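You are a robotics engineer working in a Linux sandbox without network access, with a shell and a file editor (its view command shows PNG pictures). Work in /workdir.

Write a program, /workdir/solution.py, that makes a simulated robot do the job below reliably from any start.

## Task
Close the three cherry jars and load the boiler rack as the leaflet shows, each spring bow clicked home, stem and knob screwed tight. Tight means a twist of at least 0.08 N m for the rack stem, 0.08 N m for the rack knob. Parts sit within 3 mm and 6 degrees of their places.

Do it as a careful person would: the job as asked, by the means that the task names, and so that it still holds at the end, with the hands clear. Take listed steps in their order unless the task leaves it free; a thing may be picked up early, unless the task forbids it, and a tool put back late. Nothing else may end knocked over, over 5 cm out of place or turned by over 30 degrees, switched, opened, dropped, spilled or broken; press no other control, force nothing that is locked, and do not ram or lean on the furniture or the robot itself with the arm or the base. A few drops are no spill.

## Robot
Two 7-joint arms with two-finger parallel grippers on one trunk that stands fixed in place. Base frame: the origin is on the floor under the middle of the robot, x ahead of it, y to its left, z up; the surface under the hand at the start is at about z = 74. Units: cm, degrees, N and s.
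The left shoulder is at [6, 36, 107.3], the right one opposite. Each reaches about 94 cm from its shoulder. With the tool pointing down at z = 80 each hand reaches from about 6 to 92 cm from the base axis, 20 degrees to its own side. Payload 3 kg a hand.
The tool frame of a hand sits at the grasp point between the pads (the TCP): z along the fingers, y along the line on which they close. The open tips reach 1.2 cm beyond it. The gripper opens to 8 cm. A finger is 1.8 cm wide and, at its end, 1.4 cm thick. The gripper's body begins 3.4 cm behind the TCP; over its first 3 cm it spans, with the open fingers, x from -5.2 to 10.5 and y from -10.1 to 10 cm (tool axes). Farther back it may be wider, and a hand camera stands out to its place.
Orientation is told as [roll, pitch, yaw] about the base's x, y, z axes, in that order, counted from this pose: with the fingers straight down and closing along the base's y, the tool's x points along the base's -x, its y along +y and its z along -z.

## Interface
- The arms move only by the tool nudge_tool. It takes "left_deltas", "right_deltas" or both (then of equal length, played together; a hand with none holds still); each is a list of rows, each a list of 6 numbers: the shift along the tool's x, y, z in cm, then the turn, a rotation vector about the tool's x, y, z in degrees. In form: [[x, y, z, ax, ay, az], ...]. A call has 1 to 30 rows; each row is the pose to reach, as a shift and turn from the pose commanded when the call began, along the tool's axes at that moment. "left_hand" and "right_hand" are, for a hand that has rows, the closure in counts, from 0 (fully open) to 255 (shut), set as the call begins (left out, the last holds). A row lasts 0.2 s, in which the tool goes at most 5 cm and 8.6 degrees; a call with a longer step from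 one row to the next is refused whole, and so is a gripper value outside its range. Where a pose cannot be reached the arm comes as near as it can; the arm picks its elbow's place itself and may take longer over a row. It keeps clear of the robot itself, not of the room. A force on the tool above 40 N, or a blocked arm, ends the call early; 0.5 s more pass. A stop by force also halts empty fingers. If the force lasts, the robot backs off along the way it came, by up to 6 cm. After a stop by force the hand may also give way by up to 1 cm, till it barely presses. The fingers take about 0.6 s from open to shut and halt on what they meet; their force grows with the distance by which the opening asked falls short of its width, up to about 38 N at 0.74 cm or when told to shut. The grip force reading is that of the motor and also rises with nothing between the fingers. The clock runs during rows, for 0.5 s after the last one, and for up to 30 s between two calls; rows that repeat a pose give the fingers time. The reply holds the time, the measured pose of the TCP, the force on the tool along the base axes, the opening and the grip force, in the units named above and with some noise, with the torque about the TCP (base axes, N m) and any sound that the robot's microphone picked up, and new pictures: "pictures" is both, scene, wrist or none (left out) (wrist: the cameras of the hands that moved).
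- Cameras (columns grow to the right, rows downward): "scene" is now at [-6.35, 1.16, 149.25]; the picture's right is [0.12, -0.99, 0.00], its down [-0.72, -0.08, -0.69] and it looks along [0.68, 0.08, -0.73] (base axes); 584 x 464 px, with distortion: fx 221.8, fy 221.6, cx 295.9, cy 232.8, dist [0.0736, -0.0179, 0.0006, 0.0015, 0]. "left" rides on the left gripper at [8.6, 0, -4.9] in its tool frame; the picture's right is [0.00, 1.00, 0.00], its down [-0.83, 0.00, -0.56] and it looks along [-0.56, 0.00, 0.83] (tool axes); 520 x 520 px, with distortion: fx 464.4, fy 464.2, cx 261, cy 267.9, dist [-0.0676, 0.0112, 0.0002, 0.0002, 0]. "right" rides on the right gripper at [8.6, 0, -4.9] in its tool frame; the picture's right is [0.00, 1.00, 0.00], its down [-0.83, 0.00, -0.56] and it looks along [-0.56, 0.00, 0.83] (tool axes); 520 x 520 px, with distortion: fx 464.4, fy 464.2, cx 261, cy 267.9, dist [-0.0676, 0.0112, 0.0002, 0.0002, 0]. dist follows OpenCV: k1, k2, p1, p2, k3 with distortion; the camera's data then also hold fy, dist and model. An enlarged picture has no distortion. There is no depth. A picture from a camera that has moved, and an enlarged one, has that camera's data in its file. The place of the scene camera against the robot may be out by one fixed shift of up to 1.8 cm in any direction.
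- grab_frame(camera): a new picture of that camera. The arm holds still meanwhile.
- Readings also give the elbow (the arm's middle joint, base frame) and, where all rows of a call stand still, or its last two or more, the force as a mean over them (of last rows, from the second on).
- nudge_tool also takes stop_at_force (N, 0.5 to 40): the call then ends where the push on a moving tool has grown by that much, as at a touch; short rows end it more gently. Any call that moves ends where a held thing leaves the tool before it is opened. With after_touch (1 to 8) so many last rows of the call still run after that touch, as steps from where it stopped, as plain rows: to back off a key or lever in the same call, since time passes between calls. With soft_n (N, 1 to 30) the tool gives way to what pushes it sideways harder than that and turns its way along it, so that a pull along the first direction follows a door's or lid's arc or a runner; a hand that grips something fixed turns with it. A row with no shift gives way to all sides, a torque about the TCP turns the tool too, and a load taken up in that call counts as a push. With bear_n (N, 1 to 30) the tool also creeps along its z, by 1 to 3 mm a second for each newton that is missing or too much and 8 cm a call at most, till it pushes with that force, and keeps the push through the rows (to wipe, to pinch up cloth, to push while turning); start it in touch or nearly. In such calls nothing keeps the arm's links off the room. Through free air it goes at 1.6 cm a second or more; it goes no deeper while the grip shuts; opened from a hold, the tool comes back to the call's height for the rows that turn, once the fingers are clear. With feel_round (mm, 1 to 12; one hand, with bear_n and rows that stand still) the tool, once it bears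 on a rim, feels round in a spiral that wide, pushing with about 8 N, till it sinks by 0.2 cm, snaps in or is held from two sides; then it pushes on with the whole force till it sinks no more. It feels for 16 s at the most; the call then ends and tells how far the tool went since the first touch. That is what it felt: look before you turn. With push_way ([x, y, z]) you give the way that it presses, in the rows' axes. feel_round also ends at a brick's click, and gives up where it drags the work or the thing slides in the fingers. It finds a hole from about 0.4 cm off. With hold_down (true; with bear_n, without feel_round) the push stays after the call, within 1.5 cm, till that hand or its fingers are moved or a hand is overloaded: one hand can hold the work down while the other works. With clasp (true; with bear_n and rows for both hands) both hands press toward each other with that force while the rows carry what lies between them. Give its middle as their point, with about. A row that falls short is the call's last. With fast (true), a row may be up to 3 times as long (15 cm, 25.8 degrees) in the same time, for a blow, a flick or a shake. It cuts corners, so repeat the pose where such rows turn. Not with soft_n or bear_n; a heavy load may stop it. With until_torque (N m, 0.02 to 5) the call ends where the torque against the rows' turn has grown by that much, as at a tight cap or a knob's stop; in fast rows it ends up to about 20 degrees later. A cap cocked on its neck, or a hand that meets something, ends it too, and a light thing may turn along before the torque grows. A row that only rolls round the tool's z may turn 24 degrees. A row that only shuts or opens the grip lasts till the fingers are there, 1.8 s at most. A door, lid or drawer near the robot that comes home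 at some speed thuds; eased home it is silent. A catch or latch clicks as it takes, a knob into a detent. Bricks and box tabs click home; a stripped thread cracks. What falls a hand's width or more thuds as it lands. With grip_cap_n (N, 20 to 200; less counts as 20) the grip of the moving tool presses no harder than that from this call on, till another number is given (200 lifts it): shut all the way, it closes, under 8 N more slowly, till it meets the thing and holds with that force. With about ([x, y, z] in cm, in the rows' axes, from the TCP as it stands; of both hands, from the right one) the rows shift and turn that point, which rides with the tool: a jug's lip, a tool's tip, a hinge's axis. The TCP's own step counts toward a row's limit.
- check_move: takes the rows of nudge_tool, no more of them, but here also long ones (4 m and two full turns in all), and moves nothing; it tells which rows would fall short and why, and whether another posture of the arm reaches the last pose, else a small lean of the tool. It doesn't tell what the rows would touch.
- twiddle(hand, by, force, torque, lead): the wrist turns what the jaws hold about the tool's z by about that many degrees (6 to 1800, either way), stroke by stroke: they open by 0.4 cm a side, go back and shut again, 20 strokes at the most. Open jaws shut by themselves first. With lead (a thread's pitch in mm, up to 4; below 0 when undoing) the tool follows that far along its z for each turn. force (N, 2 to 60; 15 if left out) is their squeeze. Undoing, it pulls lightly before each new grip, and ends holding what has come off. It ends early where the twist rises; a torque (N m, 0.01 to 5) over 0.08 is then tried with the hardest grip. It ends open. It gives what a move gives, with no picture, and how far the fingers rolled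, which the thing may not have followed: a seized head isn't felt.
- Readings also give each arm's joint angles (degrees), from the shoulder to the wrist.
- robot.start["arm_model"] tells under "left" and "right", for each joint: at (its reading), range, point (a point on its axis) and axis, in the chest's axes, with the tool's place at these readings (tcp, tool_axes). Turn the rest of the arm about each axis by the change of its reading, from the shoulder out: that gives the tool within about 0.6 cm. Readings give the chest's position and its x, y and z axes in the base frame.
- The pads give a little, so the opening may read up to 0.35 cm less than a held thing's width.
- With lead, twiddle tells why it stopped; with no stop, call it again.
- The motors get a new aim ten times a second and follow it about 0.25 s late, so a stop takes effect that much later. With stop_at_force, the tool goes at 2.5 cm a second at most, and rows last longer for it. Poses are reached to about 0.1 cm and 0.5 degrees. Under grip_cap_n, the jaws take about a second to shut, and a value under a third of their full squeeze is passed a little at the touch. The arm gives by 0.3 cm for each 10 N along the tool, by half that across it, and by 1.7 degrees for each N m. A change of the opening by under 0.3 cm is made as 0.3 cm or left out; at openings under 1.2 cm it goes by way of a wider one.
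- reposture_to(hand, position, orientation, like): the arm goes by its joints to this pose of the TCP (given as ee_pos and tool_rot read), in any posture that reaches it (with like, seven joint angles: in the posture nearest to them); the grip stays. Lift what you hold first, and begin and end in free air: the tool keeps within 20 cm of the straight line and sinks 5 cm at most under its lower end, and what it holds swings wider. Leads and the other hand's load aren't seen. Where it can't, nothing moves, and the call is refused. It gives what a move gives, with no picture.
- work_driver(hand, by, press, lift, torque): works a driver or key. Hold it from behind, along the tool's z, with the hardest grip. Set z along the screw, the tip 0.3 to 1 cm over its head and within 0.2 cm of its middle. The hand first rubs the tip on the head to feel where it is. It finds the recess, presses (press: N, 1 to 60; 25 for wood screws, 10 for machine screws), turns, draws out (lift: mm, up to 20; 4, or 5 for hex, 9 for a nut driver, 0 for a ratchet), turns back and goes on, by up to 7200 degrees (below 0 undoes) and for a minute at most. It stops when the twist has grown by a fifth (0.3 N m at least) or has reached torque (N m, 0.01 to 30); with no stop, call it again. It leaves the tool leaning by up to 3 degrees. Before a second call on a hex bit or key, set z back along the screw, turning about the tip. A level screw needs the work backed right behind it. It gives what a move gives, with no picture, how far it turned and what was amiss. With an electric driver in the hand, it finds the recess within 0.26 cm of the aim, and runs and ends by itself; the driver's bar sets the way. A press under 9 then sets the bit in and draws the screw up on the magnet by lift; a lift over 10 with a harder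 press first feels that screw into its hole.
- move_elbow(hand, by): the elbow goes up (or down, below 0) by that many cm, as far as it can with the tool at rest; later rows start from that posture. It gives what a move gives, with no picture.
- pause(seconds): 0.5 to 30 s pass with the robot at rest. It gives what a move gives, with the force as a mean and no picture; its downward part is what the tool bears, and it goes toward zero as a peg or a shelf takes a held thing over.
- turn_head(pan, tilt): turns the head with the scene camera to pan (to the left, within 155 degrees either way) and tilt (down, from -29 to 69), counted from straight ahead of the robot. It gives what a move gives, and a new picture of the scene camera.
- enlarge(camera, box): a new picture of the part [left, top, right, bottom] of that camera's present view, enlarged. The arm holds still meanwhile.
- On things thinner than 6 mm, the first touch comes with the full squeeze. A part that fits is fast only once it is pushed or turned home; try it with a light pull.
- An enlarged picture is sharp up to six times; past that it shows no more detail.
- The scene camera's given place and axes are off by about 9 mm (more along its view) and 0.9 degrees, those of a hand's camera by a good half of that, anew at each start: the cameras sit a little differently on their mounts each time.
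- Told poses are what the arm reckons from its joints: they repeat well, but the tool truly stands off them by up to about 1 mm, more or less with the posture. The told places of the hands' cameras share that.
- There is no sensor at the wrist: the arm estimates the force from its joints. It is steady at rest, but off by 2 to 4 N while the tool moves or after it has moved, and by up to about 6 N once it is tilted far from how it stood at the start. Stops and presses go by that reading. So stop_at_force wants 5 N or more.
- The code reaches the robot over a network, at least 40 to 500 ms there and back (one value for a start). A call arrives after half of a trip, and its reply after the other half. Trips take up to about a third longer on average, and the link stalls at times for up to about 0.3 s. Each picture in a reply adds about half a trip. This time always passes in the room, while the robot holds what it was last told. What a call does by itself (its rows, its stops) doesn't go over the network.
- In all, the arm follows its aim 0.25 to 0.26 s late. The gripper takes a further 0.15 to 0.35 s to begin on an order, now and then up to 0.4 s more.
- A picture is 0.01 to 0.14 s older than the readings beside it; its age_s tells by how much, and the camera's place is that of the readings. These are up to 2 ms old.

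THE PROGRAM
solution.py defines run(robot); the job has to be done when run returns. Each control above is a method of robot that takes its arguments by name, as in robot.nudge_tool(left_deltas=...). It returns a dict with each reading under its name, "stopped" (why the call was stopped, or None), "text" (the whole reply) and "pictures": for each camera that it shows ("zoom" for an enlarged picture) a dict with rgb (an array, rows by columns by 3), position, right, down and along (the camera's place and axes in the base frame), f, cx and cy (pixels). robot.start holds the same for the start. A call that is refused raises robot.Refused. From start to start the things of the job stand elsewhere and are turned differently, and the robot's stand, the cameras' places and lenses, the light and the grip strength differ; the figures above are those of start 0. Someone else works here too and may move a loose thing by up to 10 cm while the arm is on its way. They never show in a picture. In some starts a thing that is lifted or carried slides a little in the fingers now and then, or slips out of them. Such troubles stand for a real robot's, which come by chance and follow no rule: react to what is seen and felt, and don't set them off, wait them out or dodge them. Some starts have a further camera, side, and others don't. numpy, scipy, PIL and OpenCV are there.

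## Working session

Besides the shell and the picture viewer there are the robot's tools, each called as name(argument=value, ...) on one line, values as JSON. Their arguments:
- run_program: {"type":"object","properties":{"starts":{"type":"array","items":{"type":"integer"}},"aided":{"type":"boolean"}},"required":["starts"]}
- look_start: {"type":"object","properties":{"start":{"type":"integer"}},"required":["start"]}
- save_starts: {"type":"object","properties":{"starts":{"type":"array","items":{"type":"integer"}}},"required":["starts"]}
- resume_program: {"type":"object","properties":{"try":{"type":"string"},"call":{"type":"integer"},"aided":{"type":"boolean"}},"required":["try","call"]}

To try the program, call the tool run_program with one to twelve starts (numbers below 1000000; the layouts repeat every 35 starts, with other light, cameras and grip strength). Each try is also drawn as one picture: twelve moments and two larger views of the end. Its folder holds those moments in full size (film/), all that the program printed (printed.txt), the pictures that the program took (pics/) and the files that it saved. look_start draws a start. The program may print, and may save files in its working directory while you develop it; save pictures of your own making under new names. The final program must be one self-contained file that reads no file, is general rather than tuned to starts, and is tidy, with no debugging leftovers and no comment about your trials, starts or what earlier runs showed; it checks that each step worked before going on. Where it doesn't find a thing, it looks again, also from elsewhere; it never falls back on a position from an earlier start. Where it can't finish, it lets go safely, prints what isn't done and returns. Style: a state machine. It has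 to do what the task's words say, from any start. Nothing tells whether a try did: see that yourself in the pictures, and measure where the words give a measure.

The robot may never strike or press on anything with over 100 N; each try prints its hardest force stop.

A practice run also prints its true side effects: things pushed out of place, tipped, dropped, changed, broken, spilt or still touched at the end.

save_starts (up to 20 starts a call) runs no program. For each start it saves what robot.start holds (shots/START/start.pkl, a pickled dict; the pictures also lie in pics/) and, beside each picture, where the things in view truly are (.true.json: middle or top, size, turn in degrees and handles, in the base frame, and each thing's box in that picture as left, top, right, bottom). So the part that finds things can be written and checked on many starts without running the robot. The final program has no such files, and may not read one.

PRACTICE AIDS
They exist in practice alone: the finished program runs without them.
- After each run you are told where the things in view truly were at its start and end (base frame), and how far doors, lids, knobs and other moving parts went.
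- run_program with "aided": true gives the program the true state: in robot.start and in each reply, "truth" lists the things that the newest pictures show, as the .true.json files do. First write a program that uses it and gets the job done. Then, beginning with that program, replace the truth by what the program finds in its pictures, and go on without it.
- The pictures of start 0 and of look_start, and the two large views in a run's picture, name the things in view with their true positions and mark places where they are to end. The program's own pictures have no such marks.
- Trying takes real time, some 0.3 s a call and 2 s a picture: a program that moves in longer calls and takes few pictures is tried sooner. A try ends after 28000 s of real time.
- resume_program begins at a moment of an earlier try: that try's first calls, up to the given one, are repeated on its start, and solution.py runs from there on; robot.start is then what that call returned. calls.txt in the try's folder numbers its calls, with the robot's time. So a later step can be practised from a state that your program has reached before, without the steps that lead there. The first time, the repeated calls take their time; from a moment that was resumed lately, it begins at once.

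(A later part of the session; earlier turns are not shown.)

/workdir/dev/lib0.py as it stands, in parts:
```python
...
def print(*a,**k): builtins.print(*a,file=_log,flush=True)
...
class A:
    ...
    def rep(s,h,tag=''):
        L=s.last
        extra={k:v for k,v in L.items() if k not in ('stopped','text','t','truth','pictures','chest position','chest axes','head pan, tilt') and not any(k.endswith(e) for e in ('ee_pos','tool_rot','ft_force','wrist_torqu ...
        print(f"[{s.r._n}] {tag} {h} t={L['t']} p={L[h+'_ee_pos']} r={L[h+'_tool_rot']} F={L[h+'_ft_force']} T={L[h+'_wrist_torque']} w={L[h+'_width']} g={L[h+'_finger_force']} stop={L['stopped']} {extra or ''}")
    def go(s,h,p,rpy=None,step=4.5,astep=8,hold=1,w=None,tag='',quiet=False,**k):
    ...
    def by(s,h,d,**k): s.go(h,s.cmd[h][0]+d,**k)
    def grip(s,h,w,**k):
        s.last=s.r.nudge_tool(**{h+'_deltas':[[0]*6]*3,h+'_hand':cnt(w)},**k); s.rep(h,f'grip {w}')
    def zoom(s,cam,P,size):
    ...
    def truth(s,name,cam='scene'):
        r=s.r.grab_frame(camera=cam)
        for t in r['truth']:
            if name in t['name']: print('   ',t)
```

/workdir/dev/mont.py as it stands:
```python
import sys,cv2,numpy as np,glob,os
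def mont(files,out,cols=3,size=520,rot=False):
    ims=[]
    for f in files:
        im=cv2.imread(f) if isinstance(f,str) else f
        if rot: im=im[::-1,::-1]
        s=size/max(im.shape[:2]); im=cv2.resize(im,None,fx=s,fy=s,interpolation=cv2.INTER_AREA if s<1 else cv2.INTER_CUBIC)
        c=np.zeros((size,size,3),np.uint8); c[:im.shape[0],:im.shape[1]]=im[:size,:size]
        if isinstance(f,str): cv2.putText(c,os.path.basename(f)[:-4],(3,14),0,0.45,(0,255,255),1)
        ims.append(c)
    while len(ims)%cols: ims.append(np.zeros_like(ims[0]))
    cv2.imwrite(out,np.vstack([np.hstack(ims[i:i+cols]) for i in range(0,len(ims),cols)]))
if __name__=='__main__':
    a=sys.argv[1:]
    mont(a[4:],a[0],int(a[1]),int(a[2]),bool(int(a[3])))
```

View /tmp/m1.png

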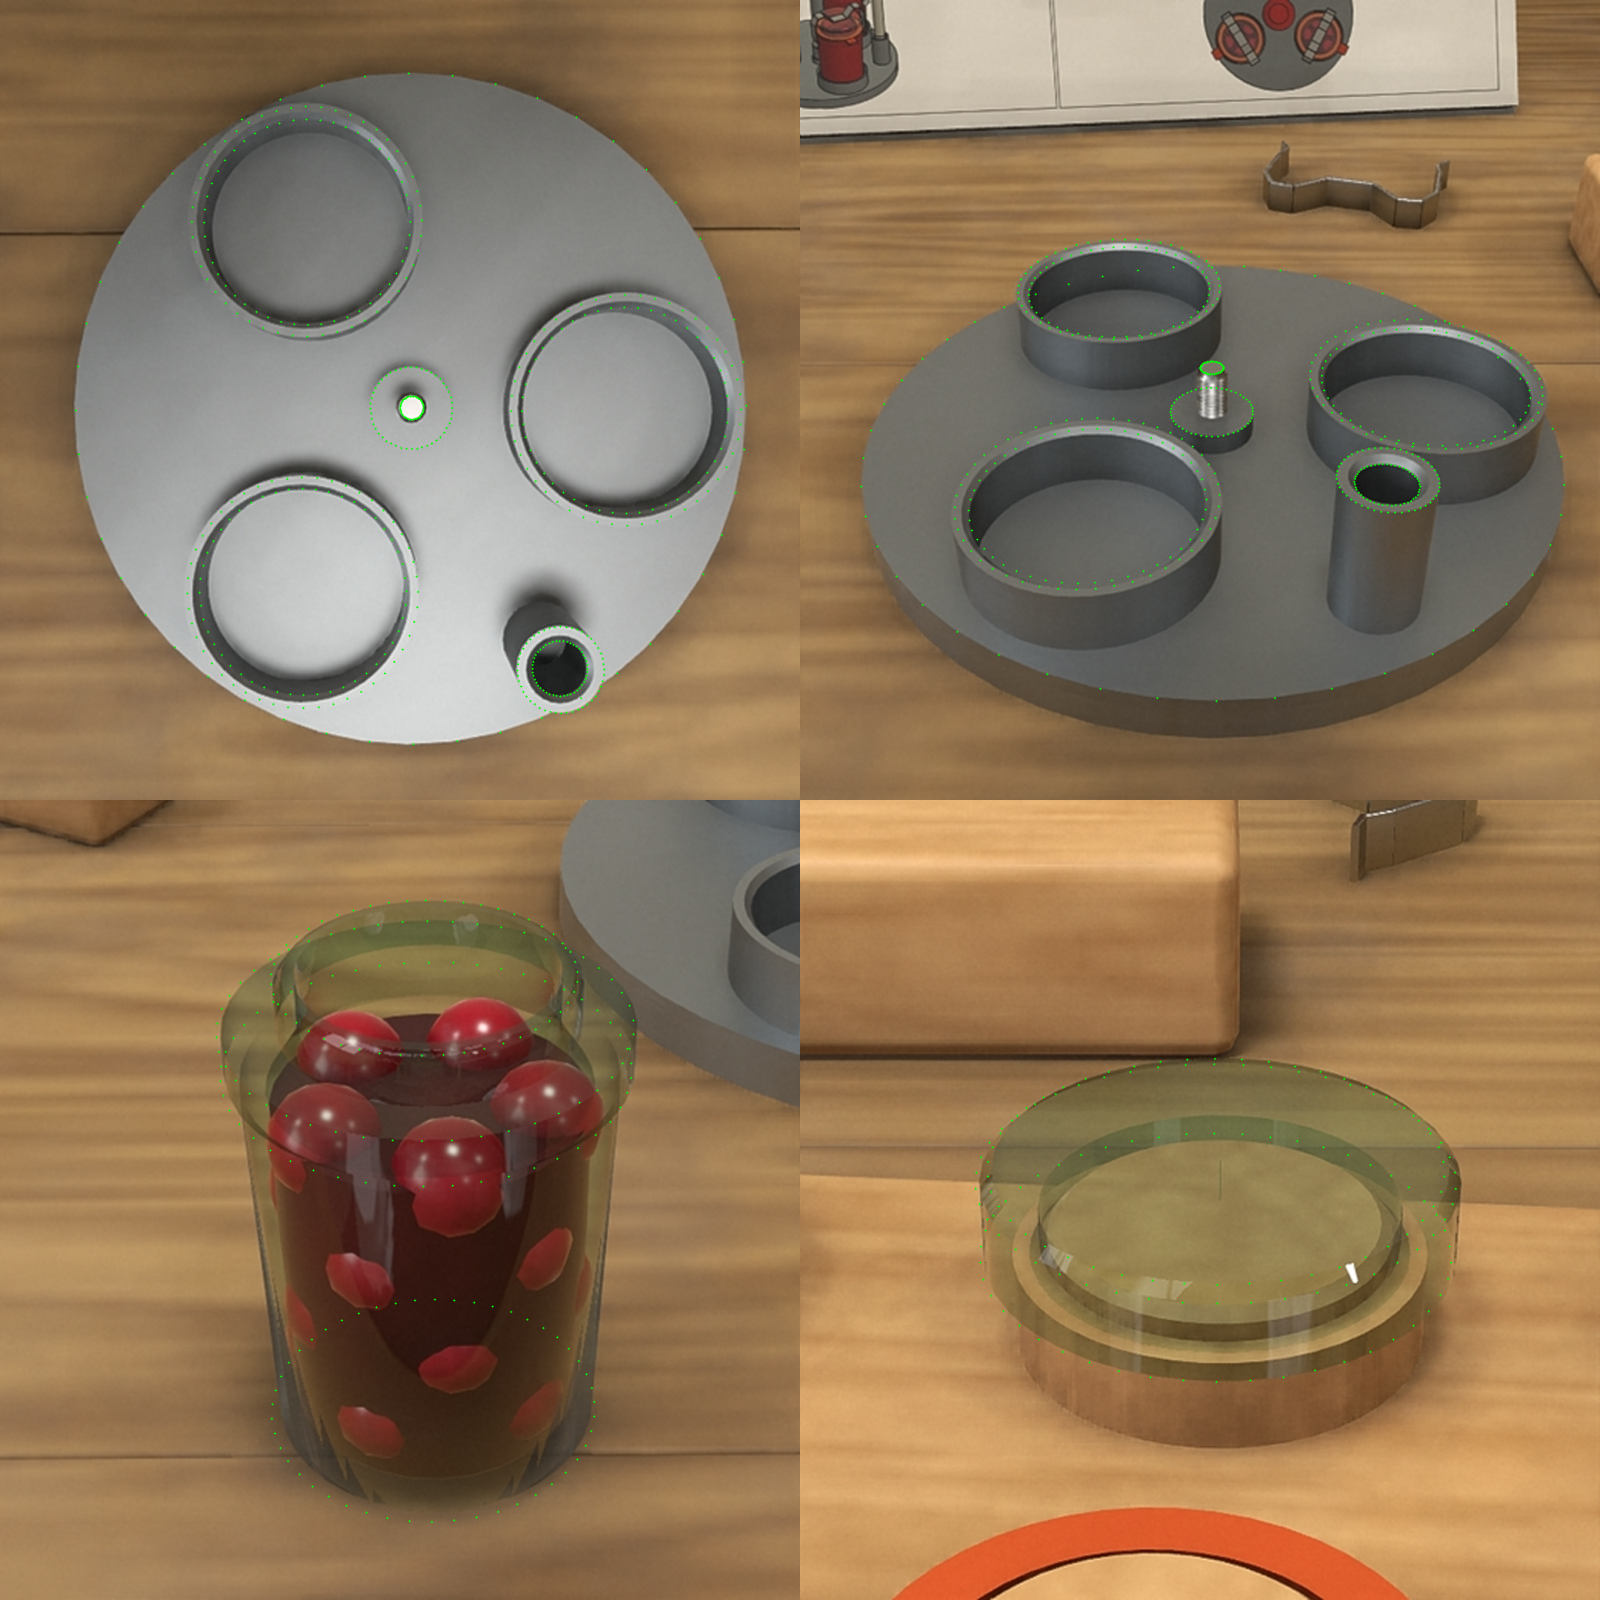

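```bash
cd /workdir
cat dev/lib0.py > solution.py; cat >> solution.py <<'E'
U=lambda d:np.array([np.cos(np.radians(d)),np.sin(np.radians(d))])
def run(robot):
    a=A(robot); c=np.array([57.92,3.7]); ry=179
    a.go('right',[50,-40,105],[0,0,0])
    h='left'; slots=[(ry+k,c+5.55*U(ry+k)) for k in (90,330,210)]
    for j,(ang,q),off in zip([(41.5,15.7),(42.1,38.7),(53.3,35.5)],slots,(0,0.15,0.3)):
        a.go(h,[*j,96],[0,0,0],w=8); a.go(h,[*j,79.7]); a.grip(h,0); a.by(h,[0,0,5],step=1.5); a.by(h,[0,0,7]); a.zoom(h,a.cmd[h][0]-[0,0,5],14)
        a.go(h,[*(q+[off,0]),92]); a.go(h,[*(q+[off,0]),83.2]); a.go(h,[*(q+[off,0]),80.5],step=0.25,stop_at_force=8,tag='down')
        a.grip(h,7); a.by(h,[0,0,12],step=2); a.truth('jar')
    a.go(h,[45,40,105])
    h='right'
    for j,(ang,q),wd in zip([(48.4,-14.94),(47.7,-23.44),(47.0,-31.94)],slots,(5.65,5.5,5.2)):
        t=(ang-175+180)%360-180   
        y0=-5 if abs(t)<100 else -5-90*np.sign(t)*0
        if t<-100: t+=360
        a.go(h,[*j,90],[0,0,y0],w=6.8); a.go(h,[*j,77.2],step=2); a.zoom(h,[j[0]-1,j[1],76.5],7); a.grip(h,wd); a.zoom(h,[j[0]-1,j[1],76.5],7); a.by(h,[0,0,2],step=.7); a.by(h,[0,0,11]); a.zoom(h,a.cmd[h][0]-[1,0,0.7],7)
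        a.go(h,[*q,90],[0,0,y0+t/2]);a.go(h,[*q,90],[0,0,y0+t]); a.zoom(h,[*q,85],14); a.go(h,[*q,84.6]);a.zoom(h,[*q,83],8); a.go(h,[*q,83.45],step=0.2,stop_at_force=6,tag='down')
        a.zoom(h,[*q,83],8); a.grip(h,6.8); a.by(h,[0,0,10],step=2); a.zoom(h,[*q,83],9); a.truth('ring'); a.go(h,[*q,92],[0,0,y0+t/2])
E
```

```text
(no output)
```

run_program(starts=[0], aided=true)

```text
start 0: the program ran to its end; ended at 130 s after 98 calls; force stops 0; side effects: none; picture: runs/009_start0/film.png
truly, at the start (base frame, cm): boiler rack middle [57.9, 3.7, 76.3], turned 179.0 degrees; cherry jar middle [42.1, 38.7, 78.1], turned -177.0 degrees; rubber ring middle [47.9, -14.9, 76.5], turned 175.0 degrees; glass lid middle [56.8, -15.7, 77.0], turned -95.0 degrees; cherry jar middle [41.5, 15.7, 78.1], turned -62.0 degrees; rubber ring middle [47.2, -23.4, 76.5], turned 175.0 degrees; glass lid middle [56.1, -24.1, 77.0], turned -95.0 degrees; cherry jar middle [53.3, 35.5, 78.1], turned -82.0 degrees; rubber ring middle [46.5, -31.9, 76.5], turned 175.0 degrees; glass lid middle [55.4, -32.6, 77.0], turned -95.0 degrees; boiler thermometer middle [72.4, 37.5, 84.2], turned -119.0 degrees; spring bow middle [71.2, -37.6, 74.6], turned 117.0 degrees; spring bow middle [74.9, -2.1, 74.6], turned -107.0 degrees; spring bow middle [77.6, -26.1, 74.6], turned 42.0 degrees; rack stem middle [65.6, 25.3, 83.1], turned -119.0 degrees; rack knob middle [69.0, 31.4, 78.1], turned -119.0 degrees
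truly, at the end (base frame, cm): boiler rack middle [57.9, 3.7, 76.3], turned 179.0 degrees; cherry jar middle [53.3, 6.6, 79.3], turned -177.0 degrees; rubber ring middle [47.9, -14.9, 76.5], turned 175.0 degrees; glass lid middle [56.8, -15.7, 77.0], turned -95.0 degrees; cherry jar middle [58.0, -1.9, 79.3], turned -62.0 degrees; rubber ring middle [47.2, -23.4, 76.5], turned 174.0 degrees; glass lid middle [56.1, -24.1, 77.0], turned -95.0 degrees; cherry jar middle [62.9, 6.4, 79.3], turned -82.0 degrees; rubber ring middle [46.5, -31.9, 76.5], turned 176.0 degrees; glass lid middle [55.4, -32.6, 77.0], turned -95.0 degrees; boiler thermometer middle [72.4, 37.5, 84.2], turned -119.0 degrees; spring bow middle [71.2, -37.6, 74.6], turned 117.0 degrees; spring bow middle [74.9, -2.1, 74.6], turned -107.0 degrees; spring bow middle [77.6, -26.1, 74.6], turned 42.0 degrees; rack stem middle [65.6, 25.3, 83.1], turned -119.0 degrees; rack knob middle [69.0, 31.4, 78.1], turned -119.0 degrees
```

```bash
cd /workdir; R=runs/009_start0; grep -E "down|grip|reach|sound|heard" $R/log.txt | cut -c1-260; Z=($(ls $R/pics/*zoom.png)); python3 dev/mont.py /tmp/m1.png 7 260 1 ${Z[@]:3}
```

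```text
[5] grip 0 left t=7.4 p=[41.48, 15.74, 79.73] r=[0.1, 0.0, 0.0] F=[0.1, 0.6, -0.7] T=[0.0, 0.12, 0.21] w=5.33 g=38.0 stop=None {'left_mean force': [-0.09, 0.55, -0.61], 'right_mean force': [0.43, 1.2, 0.14]}
[11] down left t=16.5 p=[57.95, -1.89, 80.92] r=[0.2, -0.1, 0.0] F=[0.3, 0.5, 5.2] T=[0.03, 0.28, 0.13] w=5.33 g=38.3 stop=None 
[12] grip 7 left t=18.5 p=[57.95, -1.87, 80.93] r=[0.1, 0.0, 0.0] F=[0.4, -1.8, -0.1] T=[0.07, 0.13, 0.08] w=7.03 g=0.2 stop=None {'left_mean force': [0.28, -1.79, -0.57], 'right_mean force': [1.51, 0.85, 0.66]}
[17] grip 0 left t=27.2 p=[42.08, 38.74, 79.68] r=[0.1, 0.0, 0.0] F=[-1.4, 0.5, -1.0] T=[-0.09, -0.01, 0.19] w=5.33 g=37.8 stop=None {'left_mean force': [-1.4, 0.47, -0.92], 'right_mean force': [-0.26, 1.23, -0.33]}
[23] down left t=36.6 p=[53.28, 6.64, 80.9] r=[0.1, 0.0, 0.0] F=[0.0, -0.8, -1.1] T=[0.18, 0.05, 0.11] w=5.33 g=37.7 stop=stopped in row 11 (left hand): the force on the tool changed by as much as was asked; the commanded pose now lies on the row's line, as fa
[24] grip 7 left t=38.2 p=[53.35, 6.59, 80.89] r=[0.1, 0.0, 0.0] F=[0.1, -1.3, -0.1] T=[0.15, 0.1, 0.2] w=7.03 g=0.0 stop=None {'left_mean force': [-0.48, -0.92, -0.09], 'right_mean force': [-0.14, 0.59, 0.16]}
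[29] grip 0 left t=46.0 p=[53.31, 35.45, 79.65] r=[-0.2, 0.0, -0.1] F=[0.1, -0.4, 1.0] T=[0.08, 0.17, 0.05] w=5.29 g=37.6 stop=None {'left_mean force': [-0.03, -0.41, 1.06], 'right_mean force': [0.39, 0.76, 0.49]}
[35] down left t=54.4 p=[63.03, 6.37, 82.04] r=[-0.2, 0.2, -0.1] F=[-1.7, -0.4, -0.9] T=[0.12, 0.22, 0.04] w=5.29 g=37.6 stop=stopped in row 8 (left hand): the force on the tool changed by as much as was asked; the commanded pose now lies on the row's line, as
[36] grip 7 left t=56.4 p=[63.03, 6.38, 82.06] r=[-0.2, 0.0, -0.1] F=[0.2, -0.5, -0.2] T=[-0.01, 0.03, 0.1] w=6.99 g=0.0 stop=None {'left_mean force': [0.26, -0.63, -0.48], 'right_mean force': [-0.38, 0.65, 0.35]}
[43] grip 5.65 right t=67.2 p=[48.41, -14.92, 77.19] r=[0.1, -0.1, -4.9] F=[-0.6, 0.1, 0.3] T=[-0.11, -0.1, -0.1] w=5.74 g=5.1 stop=None {'left_mean force': [-0.16, -0.64, 0.27], 'right_mean force': [-0.59, 0.05, 0.43]}
[53] down right t=77.1 p=[57.87, -1.89, 83.82] r=[-0.4, 0.1, 88.9] F=[-0.1, 0.4, -0.7] T=[-0.14, -0.02, 0.01] w=5.59 g=0.2 stop=stopped in row 7 (right hand): the force on the tool changed by as much as was asked; the commanded pose now lies on the row's line,
[55] grip 6.8 right t=78.8 p=[57.92, -1.87, 83.82] r=[-0.4, 0.0, 88.9] F=[-0.9, 1.0, 0.6] T=[-0.19, -0.01, -0.02] w=6.81 g=0.1 stop=None {'left_mean force': [0.42, 0.72, 0.89], 'right_mean force': [-0.9, 0.92, 0.49]}
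[63] grip 5.5 right t=88.7 p=[47.7, -23.44, 77.24] r=[0.2, 0.2, -5.1] F=[-0.4, 0.7, 1.0] T=[-0.03, -0.05, -0.07] w=5.7 g=11.3 stop=None {'left_mean force': [0.26, -1.04, 0.8], 'right_mean force': [-0.56, 0.77, 0.79]}
[73] down right t=98.1 p=[53.17, 6.62, 83.85] r=[-0.2, -0.1, -31.1] F=[1.1, -1.0, 0.1] T=[0.06, 0.03, -0.02] w=5.4 g=0.0 stop=stopped in row 7 (right hand): the force on the tool changed by as much as was asked; the commanded pose now lies on the row's line, a
[75] grip 6.8 right t=99.8 p=[53.16, 6.62, 83.84] r=[-0.2, -0.1, -31.1] F=[0.8, -1.0, -0.2] T=[0.05, 0.01, -0.02] w=6.81 g=0.1 stop=None {'left_mean force': [-0.18, -0.48, 1.65], 'right_mean force': [0.77, -0.98, -0.13]}
[83] grip 5.2 right t=109.7 p=[47.01, -31.94, 77.13] r=[0.0, -0.2, -4.9] F=[0.2, 0.6, 0.3] T=[-0.2, -0.02, 0.01] w=5.66 g=22.8 stop=None {'left_mean force': [0.96, 0.84, -0.49], 'right_mean force': [0.04, 0.62, 0.34]}
[93] down right t=123.0 p=[62.77, 6.39, 83.83] r=[0.0, 0.2, -151.0] F=[0.5, 0.6, 0.7] T=[-0.21, 0.0, -0.07] w=5.07 g=0.0 stop=stopped in row 7 (right hand): the force on the tool changed by as much as was asked; the commanded pose now lies on the row's line, a
[95] grip 6.8 right t=124.7 p=[62.77, 6.4, 83.83] r=[0.0, 0.2, -151.0] F=[0.3, 0.6, 0.2] T=[-0.19, -0.05, -0.05] w=6.77 g=0.0 stop=None {'left_mean force': [0.46, 1.98, 1.01], 'right_mean force': [0.42, 0.65, 0.39]}
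```

View /tmp/m1.png

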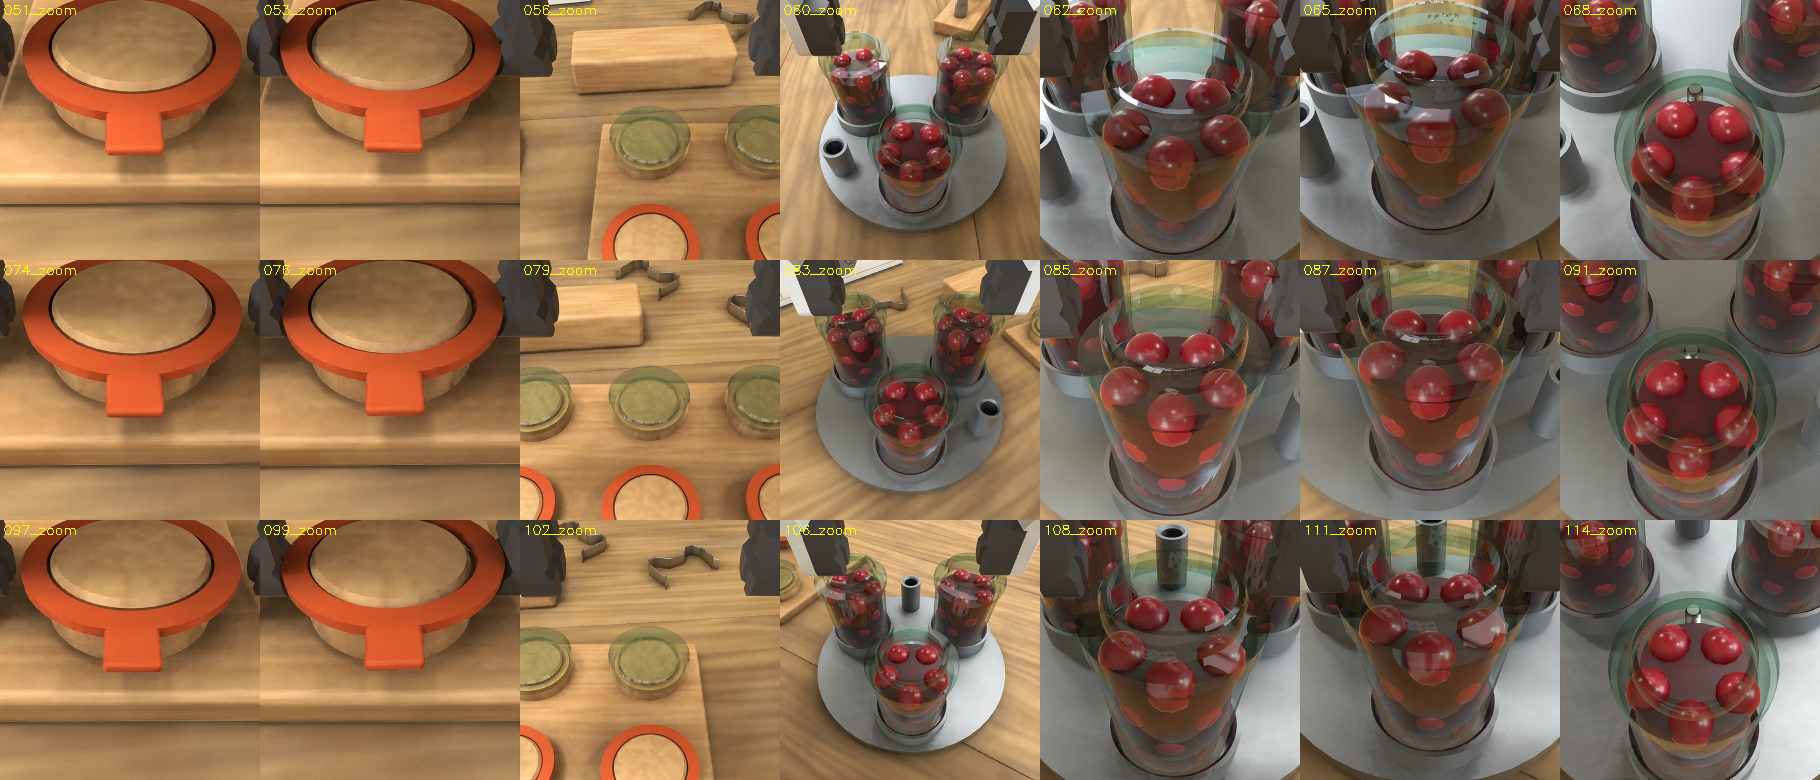

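```bash
cd /workdir; R=runs/009_start0; grep -E "^\[(4[1-7]|6[3-7]|8[3-7])\]" $R/log.txt | cut -c1-160; grep -m1 "stopped in" $R/log.txt | cut -c100-900;  python3 dev/mont.py /tmp/m1.png 3 520 1 $R/pics/097_zoom.png $R/pics/099_zoom.png $R/pics/010_zoom.png; ls $R/pics | head -12
```

```text
[41]  right t=65.6 p=[48.41, -14.92, 77.19] r=[0.1, -0.1, -4.9] F=[-0.5, 0.1, 0.3] T=[-0.09, -0.11, -0.09] w=6.81 g=0.0 stop=None 
[42] zoom right
[43] grip 5.65 right t=67.2 p=[48.41, -14.92, 77.19] r=[0.1, -0.1, -4.9] F=[-0.6, 0.1, 0.3] T=[-0.11, -0.1, -0.1] w=5.74 g=5.1 stop=None {'left_mean force': [-0
[44] zoom right
[45]  right t=68.2 p=[48.36, -14.93, 78.66] r=[0.1, -0.1, -4.8] F=[0.3, -0.2, 0.3] T=[-0.04, 0.03, -0.07] w=5.62 g=0.0 stop=stopped in row 3 (right hand): the h
[46]  right t=69.6 p=[48.33, -14.96, 89.65] r=[0.1, -0.1, -4.9] F=[0.1, 0.5, -0.6] T=[-0.08, -0.04, -0.06] w=5.59 g=0.0 stop=None 
[47] zoom right
[63] grip 5.5 right t=88.7 p=[47.7, -23.44, 77.24] r=[0.2, 0.2, -5.1] F=[-0.4, 0.7, 1.0] T=[-0.03, -0.05, -0.07] w=5.7 g=11.3 stop=None {'left_mean force': [0.2
[64] zoom right
[65]  right t=89.8 p=[47.75, -23.4, 78.65] r=[0.2, 0.2, -5.1] F=[0.8, 0.5, -0.3] T=[-0.14, 0.05, -0.06] w=5.44 g=0.6 stop=stopped in row 3 (right hand): the hel
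[66]  right t=91.2 p=[47.69, -23.41, 89.66] r=[0.2, 0.2, -5.1] F=[-0.5, 0.6, 0.6] T=[-0.16, -0.16, -0.09] w=5.4 g=0.1 stop=None 
[67] zoom right
[83] grip 5.2 right t=109.7 p=[47.01, -31.94, 77.13] r=[0.0, -0.2, -4.9] F=[0.2, 0.6, 0.3] T=[-0.2, -0.02, 0.01] w=5.66 g=22.8 stop=None {'left_mean force': [0.
[84] zoom right
[85]  right t=110.8 p=[46.98, -31.95, 78.58] r=[0.0, -0.2, -4.9] F=[0.4, 0.2, -0.1] T=[-0.12, -0.02, -0.14] w=5.11 g=0.7 stop=stopped in row 3 (right hand): the
[86]  right t=112.2 p=[46.96, -31.99, 89.58] r=[0.1, -0.2, -4.9] F=[-0.1, 0.1, 0.9] T=[-0.11, 0.01, -0.04] w=5.07 g=0.0 stop=None 
[87] zoom right
11] w=5.33 g=37.7 stop=stopped in row 11 (left hand): the force on the tool changed by as much as was asked; the commanded pose now lies on the row's line, as far along as the tool got {'stopped in row 11 (left hand)': "the force on the tool changed by as much as was asked; the commanded pose now lies on the row's line, as far along as the tool got"}
000_left.json
000_left.png
000_right.json
000_right.png
000_scene.json
000_scene.png
009_zoom.json
009_zoom.png
016_scene.json
016_scene.png
023_zoom.json
023_zoom.png[ WARN:0@0.056] global loadsave.cpp:275 findDecoder imread_('runs/009_start0/pics/010_zoom.png'): can't open/read file: check file path/integrity
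Traceback (most recent call last):
  File "/workdir/dev/mont.py", line 15, in <module>
    mont(a[4:],a[0],int(a[1]),int(a[2]),bool(int(a[3])))
    ~~~~^^^^^^^^^^^^^^^^^^^^^^^^^^^^^^^^^^^^^^^^^^^^^^^^
  File "/workdir/dev/mont.py", line 6, in mont
    if rot: im=im[::-1,::-1]
               ~~^^^^^^^^^^^
TypeError: 'NoneType' object is not subscriptable
```

```bash
cd /workdir; R=runs/009_start0; sed -n 36,42p $R/calls.txt; grep "^\[45\]" $R/log.txt | cut -c130-400; python3 - <<'E'
s=open('dev/lib0.py').read()
s=s.replace("if k not in ('stopped',","if 'mean force' not in k and not k.startswith('stopped') and k not in ('stopped',")
s=s.replace("stop={L['stopped']} ","stop={(L['stopped'] or '')[:110]} ")
s+="U=lambda d:np.array([np.cos(np.radians(d)),np.sin(np.radians(d))])\n"
open('dev/lib0.py','w').write(s)
E
cat dev/lib0.py > solution.py; cat >> solution.py <<'E'
def run(robot):
    a=A(robot); c=np.array([57.92,3.7]); ry=179
    h='right'
    for j,wd,z in zip([(48.4,-14.94),(47.7,-23.44),(47.0,-31.94)],(5.55,0,5.55),(76.6,76.7,77.2)):
        a.go(h,[*j,88],[0,0,-5],w=6.8); a.go(h,[*j,z],step=2); a.grip(h,wd); a.zoom(h,[j[0]-1,j[1],76.5],8)
        for k in range(5):
            a.by(h,[0,0,0.2 if k<4 else 2],step=.2); a.zoom(h,[j[0]-1,j[1],76.7],8)
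        a.truth('ring','right')
        a.go(h,[*j,z+0.1],step=.3,stop_at_force=6); a.grip(h,6.8); a.by(h,[0,0,8])
E
```

```text
36 58.6 s nudge_tool
37 58.7 s grab_frame
38 61.3 s nudge_tool
39 63.5 s nudge_tool
40 65.6 s nudge_tool
41 65.7 s enlarge
42 67.2 s nudge_tool
ed in row 3 (right hand): the held thing left the tool; the commanded pose is now the measured one {'stopped in row 3 (right hand)': 'the held thing left the tool; the commanded pose is now the measured one'}
```

resume_program(try="runs/009_start0", call=39, aided=true)

```text
start 0: the program ran to its end; ended at 117 s after 54 calls; force stops 0; side effects: none; picture: runs/010_start0/film.png
truly, at the start (base frame, cm): boiler rack middle [57.9, 3.7, 76.3], turned 179.0 degrees; cherry jar middle [42.1, 38.7, 78.1], turned -177.0 degrees; rubber ring middle [47.9, -14.9, 76.5], turned 175.0 degrees; glass lid middle [56.8, -15.7, 77.0], turned -95.0 degrees; cherry jar middle [41.5, 15.7, 78.1], turned -62.0 degrees; rubber ring middle [47.2, -23.4, 76.5], turned 175.0 degrees; glass lid middle [56.1, -24.1, 77.0], turned -95.0 degrees; cherry jar middle [53.3, 35.5, 78.1], turned -82.0 degrees; rubber ring middle [46.5, -31.9, 76.5], turned 175.0 degrees; glass lid middle [55.4, -32.6, 77.0], turned -95.0 degrees; boiler thermometer middle [72.4, 37.5, 84.2], turned -119.0 degrees; spring bow middle [71.2, -37.6, 74.6], turned 117.0 degrees; spring bow middle [74.9, -2.1, 74.6], turned -107.0 degrees; spring bow middle [77.6, -26.1, 74.6], turned 42.0 degrees; rack stem middle [65.6, 25.3, 83.1], turned -119.0 degrees; rack knob middle [69.0, 31.4, 78.1], turned -119.0 degrees
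truly, at the end (base frame, cm): boiler rack middle [57.9, 3.7, 76.3], turned 179.0 degrees; cherry jar middle [53.3, 6.5, 79.3], turned -177.0 degrees; rubber ring middle [47.9, -14.8, 76.5], turned 175.0 degrees; glass lid middle [56.8, -15.7, 77.0], turned -95.0 degrees; cherry jar middle [57.9, -1.9, 79.3], turned -62.0 degrees; rubber ring middle [47.2, -23.4, 76.5], turned 175.0 degrees; glass lid middle [56.1, -24.1, 77.0], turned -95.0 degrees; cherry jar middle [62.8, 6.4, 79.3], turned -82.0 degrees; rubber ring middle [46.5, -31.9, 76.5], turned 175.0 degrees; glass lid middle [55.3, -32.6, 77.0], turned -95.0 degrees; boiler thermometer middle [72.4, 37.5, 84.2], turned -119.0 degrees; spring bow middle [71.2, -37.6, 74.6], turned 117.0 degrees; spring bow middle [74.9, -2.1, 74.6], turned -107.0 degrees; spring bow middle [77.6, -26.1, 74.6], turned 42.0 degrees; rack stem middle [65.6, 25.3, 83.1], turned -119.0 degrees; rack knob middle [69.0, 31.4, 78.1], turned -119.0 degrees
```

```bash
cd /workdir; R=$(ls -d runs/* | tail -1); echo $R; grep -v zoom $R/log.txt | cut -c1-200 | head -50; Z=($(ls $R/pics/*zoom.png)); python3 dev/mont.py /tmp/m1.png 6 280 1 ${Z[@]: -18}
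```

```text
runs/010_start0
[2]  right t=64.5 p=[48.43, -15.01, 87.95] r=[0.1, -0.1, -4.9] F=[-0.3, 0.7, -0.4] T=[-0.22, -0.04, -0.01] w=6.81 g=0.1 stop= 
[3]  right t=66.4 p=[48.44, -14.99, 76.58] r=[0.1, 0.0, -4.8] F=[-0.2, 1.1, 1.3] T=[-0.18, -0.09, -0.07] w=6.81 g=0.1 stop= 
[4] grip 5.55 right t=68.5 p=[48.44, -14.99, 76.59] r=[0.1, -0.1, -5.2] F=[-0.7, 1.2, 0.8] T=[-0.23, -0.11, -0.01] w=5.7 g=7.6 stop= 
[6]  right t=69.8 p=[48.44, -14.99, 76.78] r=[0.1, -0.1, -5.2] F=[-0.4, 1.4, 0.1] T=[-0.22, -0.1, -0.05] w=5.7 g=7.7 stop= 
[8]  right t=70.8 p=[48.45, -14.99, 77.04] r=[0.1, -0.1, -5.2] F=[1.0, 0.6, -0.4] T=[-0.08, 0.13, -0.11] w=5.51 g=1.2 stop=stopped in row 3 (right hand): the held thing left the tool; the commanded po
[10]  right t=72.6 p=[48.45, -14.95, 77.22] r=[0.1, -0.1, -5.2] F=[0.0, 0.1, -0.3] T=[-0.05, -0.05, -0.1] w=5.66 g=13.5 stop= 
[12]  right t=74.0 p=[48.44, -14.97, 77.44] r=[0.1, -0.1, -5.2] F=[-1.0, 0.6, 0.1] T=[-0.15, -0.17, -0.1] w=5.74 g=7.1 stop= 
[14]  right t=75.1 p=[48.43, -14.95, 77.94] r=[0.1, -0.1, -5.3] F=[-0.2, -0.5, 0.9] T=[0.06, -0.07, -0.17] w=5.25 g=25.9 stop=stopped in row 4 (right hand): the held thing left the tool; the commanded
    {'name': 'rubber ring', 'centre': [47.9, -14.9, 76.8], 'size': [6.8, 5.8, 0.2], 'yaw': 175.0, 'tilt': 1, 'foot_top_z': [76.6, 77.0]}
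    {'name': 'rubber ring', 'centre': [47.2, -23.4, 76.5], 'size': [6.8, 5.8, 0.2], 'yaw': 175.0, 'tilt': 0, 'foot_top_z': [76.4, 76.6]}
    {'name': 'rubber ring', 'centre': [46.5, -31.9, 76.5], 'size': [6.8, 5.8, 0.2], 'yaw': 175.0, 'tilt': 0, 'foot_top_z': [76.4, 76.6]}
    {'name': 'spring bow', 'centre': [71.2, -37.6, 74.6], 'size': [6.9, 1.2, 4.2], 'yaw': 117.0, 'tilt': 90, 'foot_top_z': [74.0, 75.2]}
    {'name': 'spring bow', 'centre': [74.9, -2.1, 74.6], 'size': [6.9, 1.2, 4.2], 'yaw': -107.0, 'tilt': 90, 'foot_top_z': [74.0, 75.2]}
    {'name': 'spring bow', 'centre': [77.6, -26.1, 74.6], 'size': [6.9, 1.2, 4.2], 'yaw': 42.0, 'tilt': 90, 'foot_top_z': [74.0, 75.2]}
[17]  right t=76.7 p=[48.47, -14.97, 77.62] r=[0.1, -0.1, -5.3] F=[-0.6, 0.3, -0.2] T=[-0.05, -0.06, -0.08] w=5.74 g=5.5 stop=stopped in row 4 (right hand): the force on the tool changed by as much as
[18] grip 6.8 right t=78.3 p=[48.48, -14.96, 77.62] r=[0.1, -0.1, -5.3] F=[-0.5, 0.3, -0.2] T=[-0.04, -0.03, -0.09] w=6.81 g=0.3 stop= 
[19]  right t=79.5 p=[48.39, -15.0, 85.65] r=[0.1, -0.1, -5.3] F=[-0.4, -0.2, 0.1] T=[-0.09, -0.06, -0.01] w=6.81 g=0.2 stop= 
[20]  right t=80.7 p=[47.61, -23.45, 88.0] r=[0.2, -0.1, -5.3] F=[0.7, 0.0, -0.3] T=[-0.07, 0.08, -0.01] w=6.81 g=0.2 stop= 
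[21]  right t=82.6 p=[47.7, -23.41, 76.72] r=[0.0, 0.1, -4.8] F=[0.7, 1.0, 1.1] T=[-0.12, 0.05, -0.02] w=6.81 g=0.0 stop= 
[22] grip 0 right t=84.3 p=[47.69, -23.41, 76.74] r=[0.0, 0.1, -4.8] F=[0.7, 1.1, 1.0] T=[-0.13, 0.05, -0.02] w=5.62 g=38.3 stop= 
[24]  right t=85.6 p=[47.67, -23.44, 76.89] r=[0.0, 0.1, -4.8] F=[1.4, 1.0, 0.9] T=[-0.14, 0.03, -0.05] w=5.62 g=38.0 stop= 
[26]  right t=87.4 p=[47.67, -23.45, 77.09] r=[0.0, 0.1, -4.8] F=[-0.8, 0.0, -1.9] T=[0.46, -0.16, 0.11] w=4.74 g=37.2 stop= 
[28]  right t=88.7 p=[47.67, -23.45, 77.21] r=[0.0, 0.1, -4.8] F=[0.2, -0.1, -3.5] T=[0.39, -0.11, 0.03] w=4.74 g=36.7 stop= 
[30]  right t=90.0 p=[47.65, -23.48, 77.42] r=[0.0, 0.1, -4.8] F=[0.3, -0.3, -4.1] T=[0.13, -0.12, -0.19] w=4.74 g=37.0 stop= 
[32]  right t=92.9 p=[47.65, -23.42, 79.38] r=[0.0, 0.1, -4.8] F=[-1.2, 1.3, -1.7] T=[0.19, -0.13, 0.1] w=4.74 g=36.9 stop= 
    {'name': 'rubber ring', 'centre': [48.0, -14.8, 78.9], 'size': [6.8, 5.8, 0.2], 'yaw': 175.0, 'tilt': 11, 'foot_top_z': [78.1, 79.7]}
    {'name': 'rubber ring', 'centre': [47.3, -23.4, 79.3], 'size': [6.8, 5.8, 0.2], 'yaw': 175.0, 'tilt': 11, 'foot_top_z': [78.5, 80.1]}
    {'name': 'rubber ring', 'centre': [46.5, -31.8, 78.9], 'size': [6.8, 5.8, 0.2], 'yaw': 175.0, 'tilt': 11, 'foot_top_z': [78.1, 79.7]}
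    {'name': 'spring bow', 'centre': [71.2, -37.6, 74.6], 'size': [6.9, 1.2, 4.2], 'yaw': 117.0, 'tilt': 90, 'foot_top_z': [74.0, 75.2]}
    {'name': 'spring bow', 'centre': [74.9, -2.1, 74.6], 'size': [6.9, 1.2, 4.2], 'yaw': -107.0, 'tilt': 90, 'foot_top_z': [74.0, 75.2]}
    {'name': 'spring bow', 'centre': [77.6, -26.1, 74.6], 'size': [6.9, 1.2, 4.2], 'yaw': 42.0, 'tilt': 90, 'foot_top_z': [74.0, 75.2]}
[35]  right t=96.0 p=[47.64, -23.4, 77.14] r=[0.0, 0.1, -4.8] F=[0.6, 0.5, -0.6] T=[-0.68, 0.15, -0.11] w=4.74 g=36.5 stop=stopped in row 11 (right hand): the force on the tool changed by as much as w
[36] grip 6.8 right t=97.6 p=[47.64, -23.4, 77.14] r=[0.0, 0.1, -4.8] F=[0.8, 1.3, 0.8] T=[-0.22, 0.17, -0.05] w=6.85 g=0.1 stop= 
[37]  right t=98.8 p=[47.64, -23.4, 85.08] r=[0.0, 0.0, -4.8] F=[1.1, -0.6, 0.4] T=[0.06, 0.1, -0.05] w=6.85 g=0.2 stop= 
[38]  right t=100.2 p=[47.03, -31.94, 88.01] r=[0.1, 0.1, -4.7] F=[-0.2, 1.0, -0.2] T=[-0.17, 0.01, 0.0] w=6.85 g=0.1 stop= 
[39]  right t=102.1 p=[47.02, -31.96, 77.19] r=[0.0, 0.1, -4.8] F=[0.2, 1.8, 0.8] T=[-0.24, -0.02, -0.06] w=6.85 g=0.2 stop= 
[40] grip 5.55 right t=103.5 p=[47.02, -31.95, 77.18] r=[0.0, 0.1, -4.7] F=[0.5, 2.0, 1.0] T=[-0.22, 0.02, -0.06] w=5.7 g=5.7 stop= 
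[42]  right t=104.8 p=[47.01, -31.94, 77.38] r=[0.0, 0.1, -4.7] F=[-0.9, 0.7, 0.4] T=[-0.1, -0.14, -0.13] w=5.55 g=0.8 stop=stopped in row 3 (right hand): the held thing left the tool; the commanded p
[44]  right t=106.1 p=[47.02, -31.95, 77.56] r=[0.0, 0.1, -4.8] F=[-0.1, 1.0, -0.9] T=[-0.21, -0.13, -0.1] w=5.62 g=3.3 stop= 
[46]  right t=107.4 p=[47.0, -31.95, 77.79] r=[0.0, 0.1, -4.8] F=[-0.2, -1.3, -1.6] T=[0.0, 0.07, -0.1] w=5.62 g=3.8 stop= 
[48]  right t=108.8 p=[47.02, -31.94, 78.0] r=[0.0, 0.1, -4.8] F=[0.6, 0.2, -0.4] T=[-0.07, 0.07, -0.16] w=5.55 g=0.1 stop=stopped in row 3 (right hand): the held thing left the tool; the commanded po
[50]  right t=111.7 p=[47.0, -31.95, 79.98] r=[0.0, 0.1, -4.8] F=[0.1, -0.4, 0.2] T=[-0.09, 0.03, -0.1] w=5.55 g=0.0 stop= 
    {'name': 'rubber ring', 'centre': [47.9, -14.8, 76.5], 'size': [6.8, 5.8, 0.2], 'yaw': 175.0, 'tilt': 0, 'foot_top_z': [76.4, 76.6]}
    {'name': 'rubber ring', 'centre': [47.2, -23.4, 76.5], 'size': [6.8, 5.8, 0.2], 'yaw': 175.0, 'tilt': 0, 'foot_top_z': [76.4, 76.6]}
    {'name': 'rubber ring', 'centre': [46.5, -31.9, 76.5], 'size': [6.8, 5.8, 0.2], 'yaw': 175.0, 'tilt': 0, 'foot_top_z': [76.4, 76.6]}
    {'name': 'spring bow', 'centre': [71.2, -37.6, 74.6], 'size': [6.9, 1.2, 4.2], 'yaw': 117.0, 'tilt': 90, 'foot_top_z': [74.0, 75.2]}
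    {'name': 'spring bow', 'centre': [74.9, -2.1, 74.6], 'size': [6.9, 1.2, 4.2], 'yaw': -107.0, 'tilt': 90, 'foot_top_z': [74.0, 75.2]}
    {'name': 'spring bow', 'centre': [77.6, -26.1, 74.6], 'size': [6.9, 1.2, 4.2], 'yaw': 42.0, 'tilt': 90, 'foot_top_z': [74.0, 75.2]}
[53]  right t=114.5 p=[47.02, -31.95, 77.89] r=[0.0, 0.1, -4.7] F=[0.5, 0.5, 0.8] T=[-0.18, 0.07, 0.04] w=5.55 g=0.1 stop=stopped in row 10 (right hand): the force on the tool changed by as much as wa
[54] grip 6.8 right t=116.1 p=[47.02, -31.95, 77.88] r=[0.0, 0.1, -4.7] F=[0.3, 0.7, -0.1] T=[-0.23, 0.06, 0.03] w=6.85 g=0.1 stop= 
```

View /tmp/m1.png

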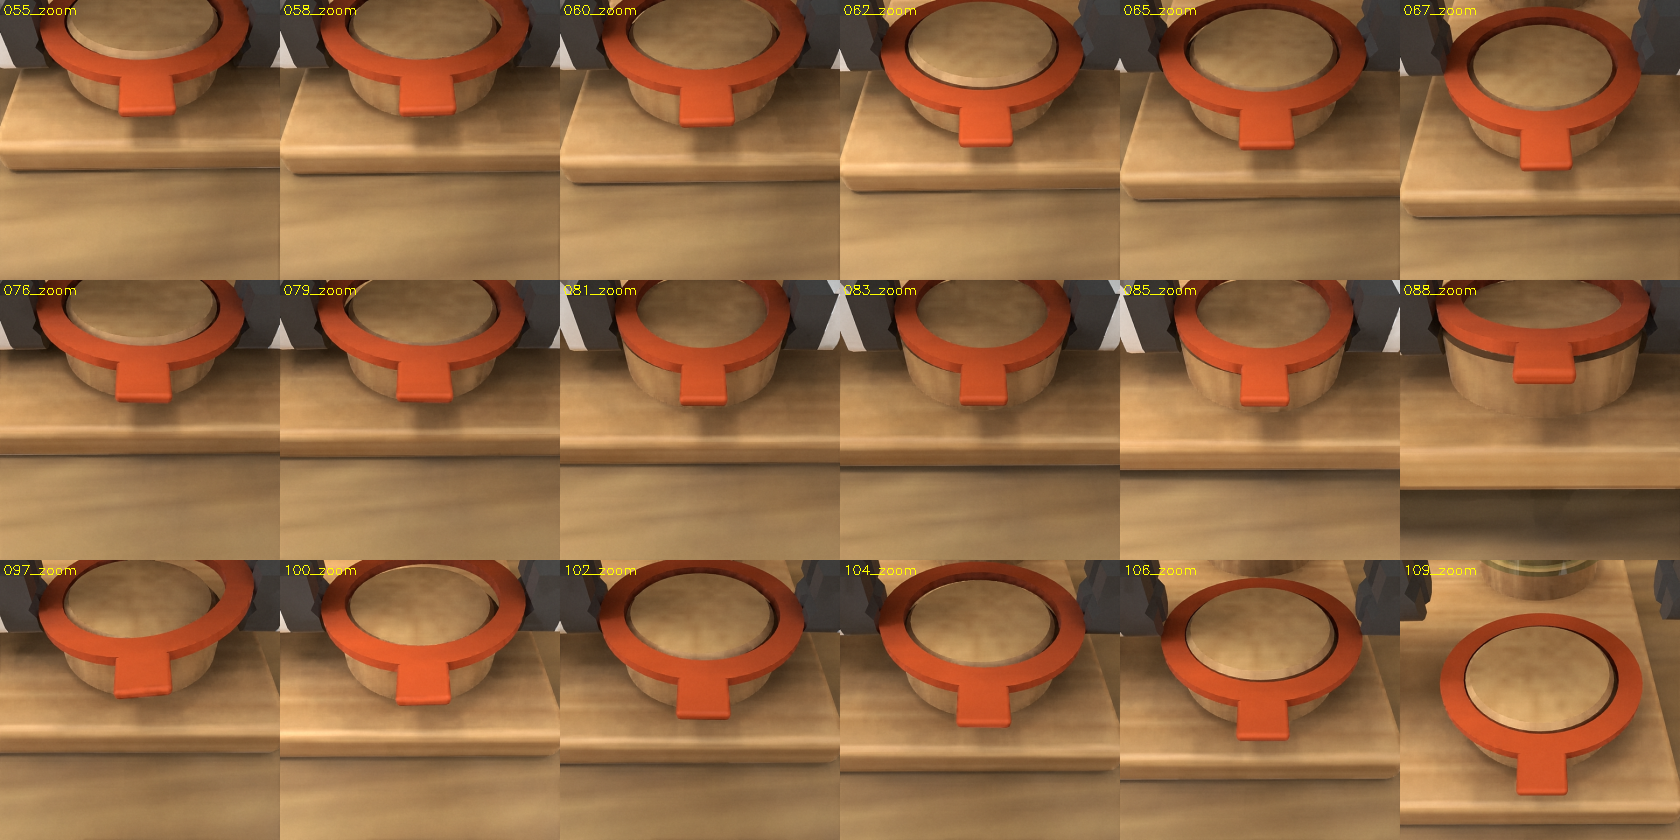

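```bash
cd /workdir
cat dev/lib0.py > solution.py; cat >> solution.py <<'E'
def tr(a,name,cam):
    r=a.r.grab_frame(camera=cam)
    print('   ',[(t['centre'],t['yaw'],t['tilt']) for t in r['truth'] if name in t['name']])
def run(robot):
    a=A(robot); c=np.array([57.92,3.7]); ry=179
    h='right'; slots=[(ry+k,c+5.55*U(ry+k)) for k in (330,210,90)]
    a.go(h,[50,-25,95],[0,0,90],quiet=True)
    for j,(ang,q),flip,off in zip([(48.4,-14.94),(47.7,-23.44),(47.0,-31.94)],slots,(0,0,180),(0,0.12,0.2)):
        g=j+4.0*U(175); y0=175-flip; y1=ang%360-flip; g1=q+4.0*U(ang)+[off,0]
        a.go(h,[*g,88],[0,0,y0],w=3,quiet=True); a.go(h,[*g,77.0],step=2); a.grip(h,0); a.by(h,[0,0,1],step=.4); a.zoom(h,[*j,77.5],10); a.by(h,[0,0,11]); a.zoom(h,[*j,88.5],10); tr(a,'ring',h)
        a.go(h,[*g1,90],[0,0,(y0+y1)/2],quiet=True); a.go(h,[*g1,90],[0,0,y1],quiet=True); a.zoom(h,[*q,86],16); a.go(h,[*g1,84.6],quiet=True); a.zoom(h,[*q,83.5],10)
        a.go(h,[*g1,83.25],step=0.2,stop_at_force=6,tag='down'); a.zoom(h,[*q,83],10); tr(a,'ring',h); a.grip(h,2.2); a.by(h,[0,0,10],step=2,quiet=True); a.zoom(h,[*q,83],10); tr(a,'ring',h); a.go(h,[*q,92],[0,0,90],quiet=True)
    for j,(ang,q),off in zip([(56.8,-15.7),(56.1,-24.1),(55.4,-32.6)],slots,(0,0.12,0.2)):
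        g1=q+[off,0]
        a.go(h,[*j,88],[0,0,0],w=7.2,quiet=True); a.go(h,[*j,77.8],step=2); a.grip(h,0); a.by(h,[0,0,1],step=.4); a.by(h,[0,0,11],quiet=True); a.zoom(h,[j[0]-1,j[1],89],10); tr(a,'lid',h)
        a.go(h,[*g1,90],quiet=True); a.go(h,[*g1,85.4],quiet=True); a.zoom(h,[*q,83.5],10)
        a.go(h,[*g1,83.8],step=0.2,stop_at_force=6,tag='down'); a.zoom(h,[*q,83],10); tr(a,'lid',h); a.grip(h,6.8); a.by(h,[0,0,10],step=2,quiet=True); a.zoom(h,[*q,83],10); tr(a,'lid',h)
E
```

```text
(no output)
```

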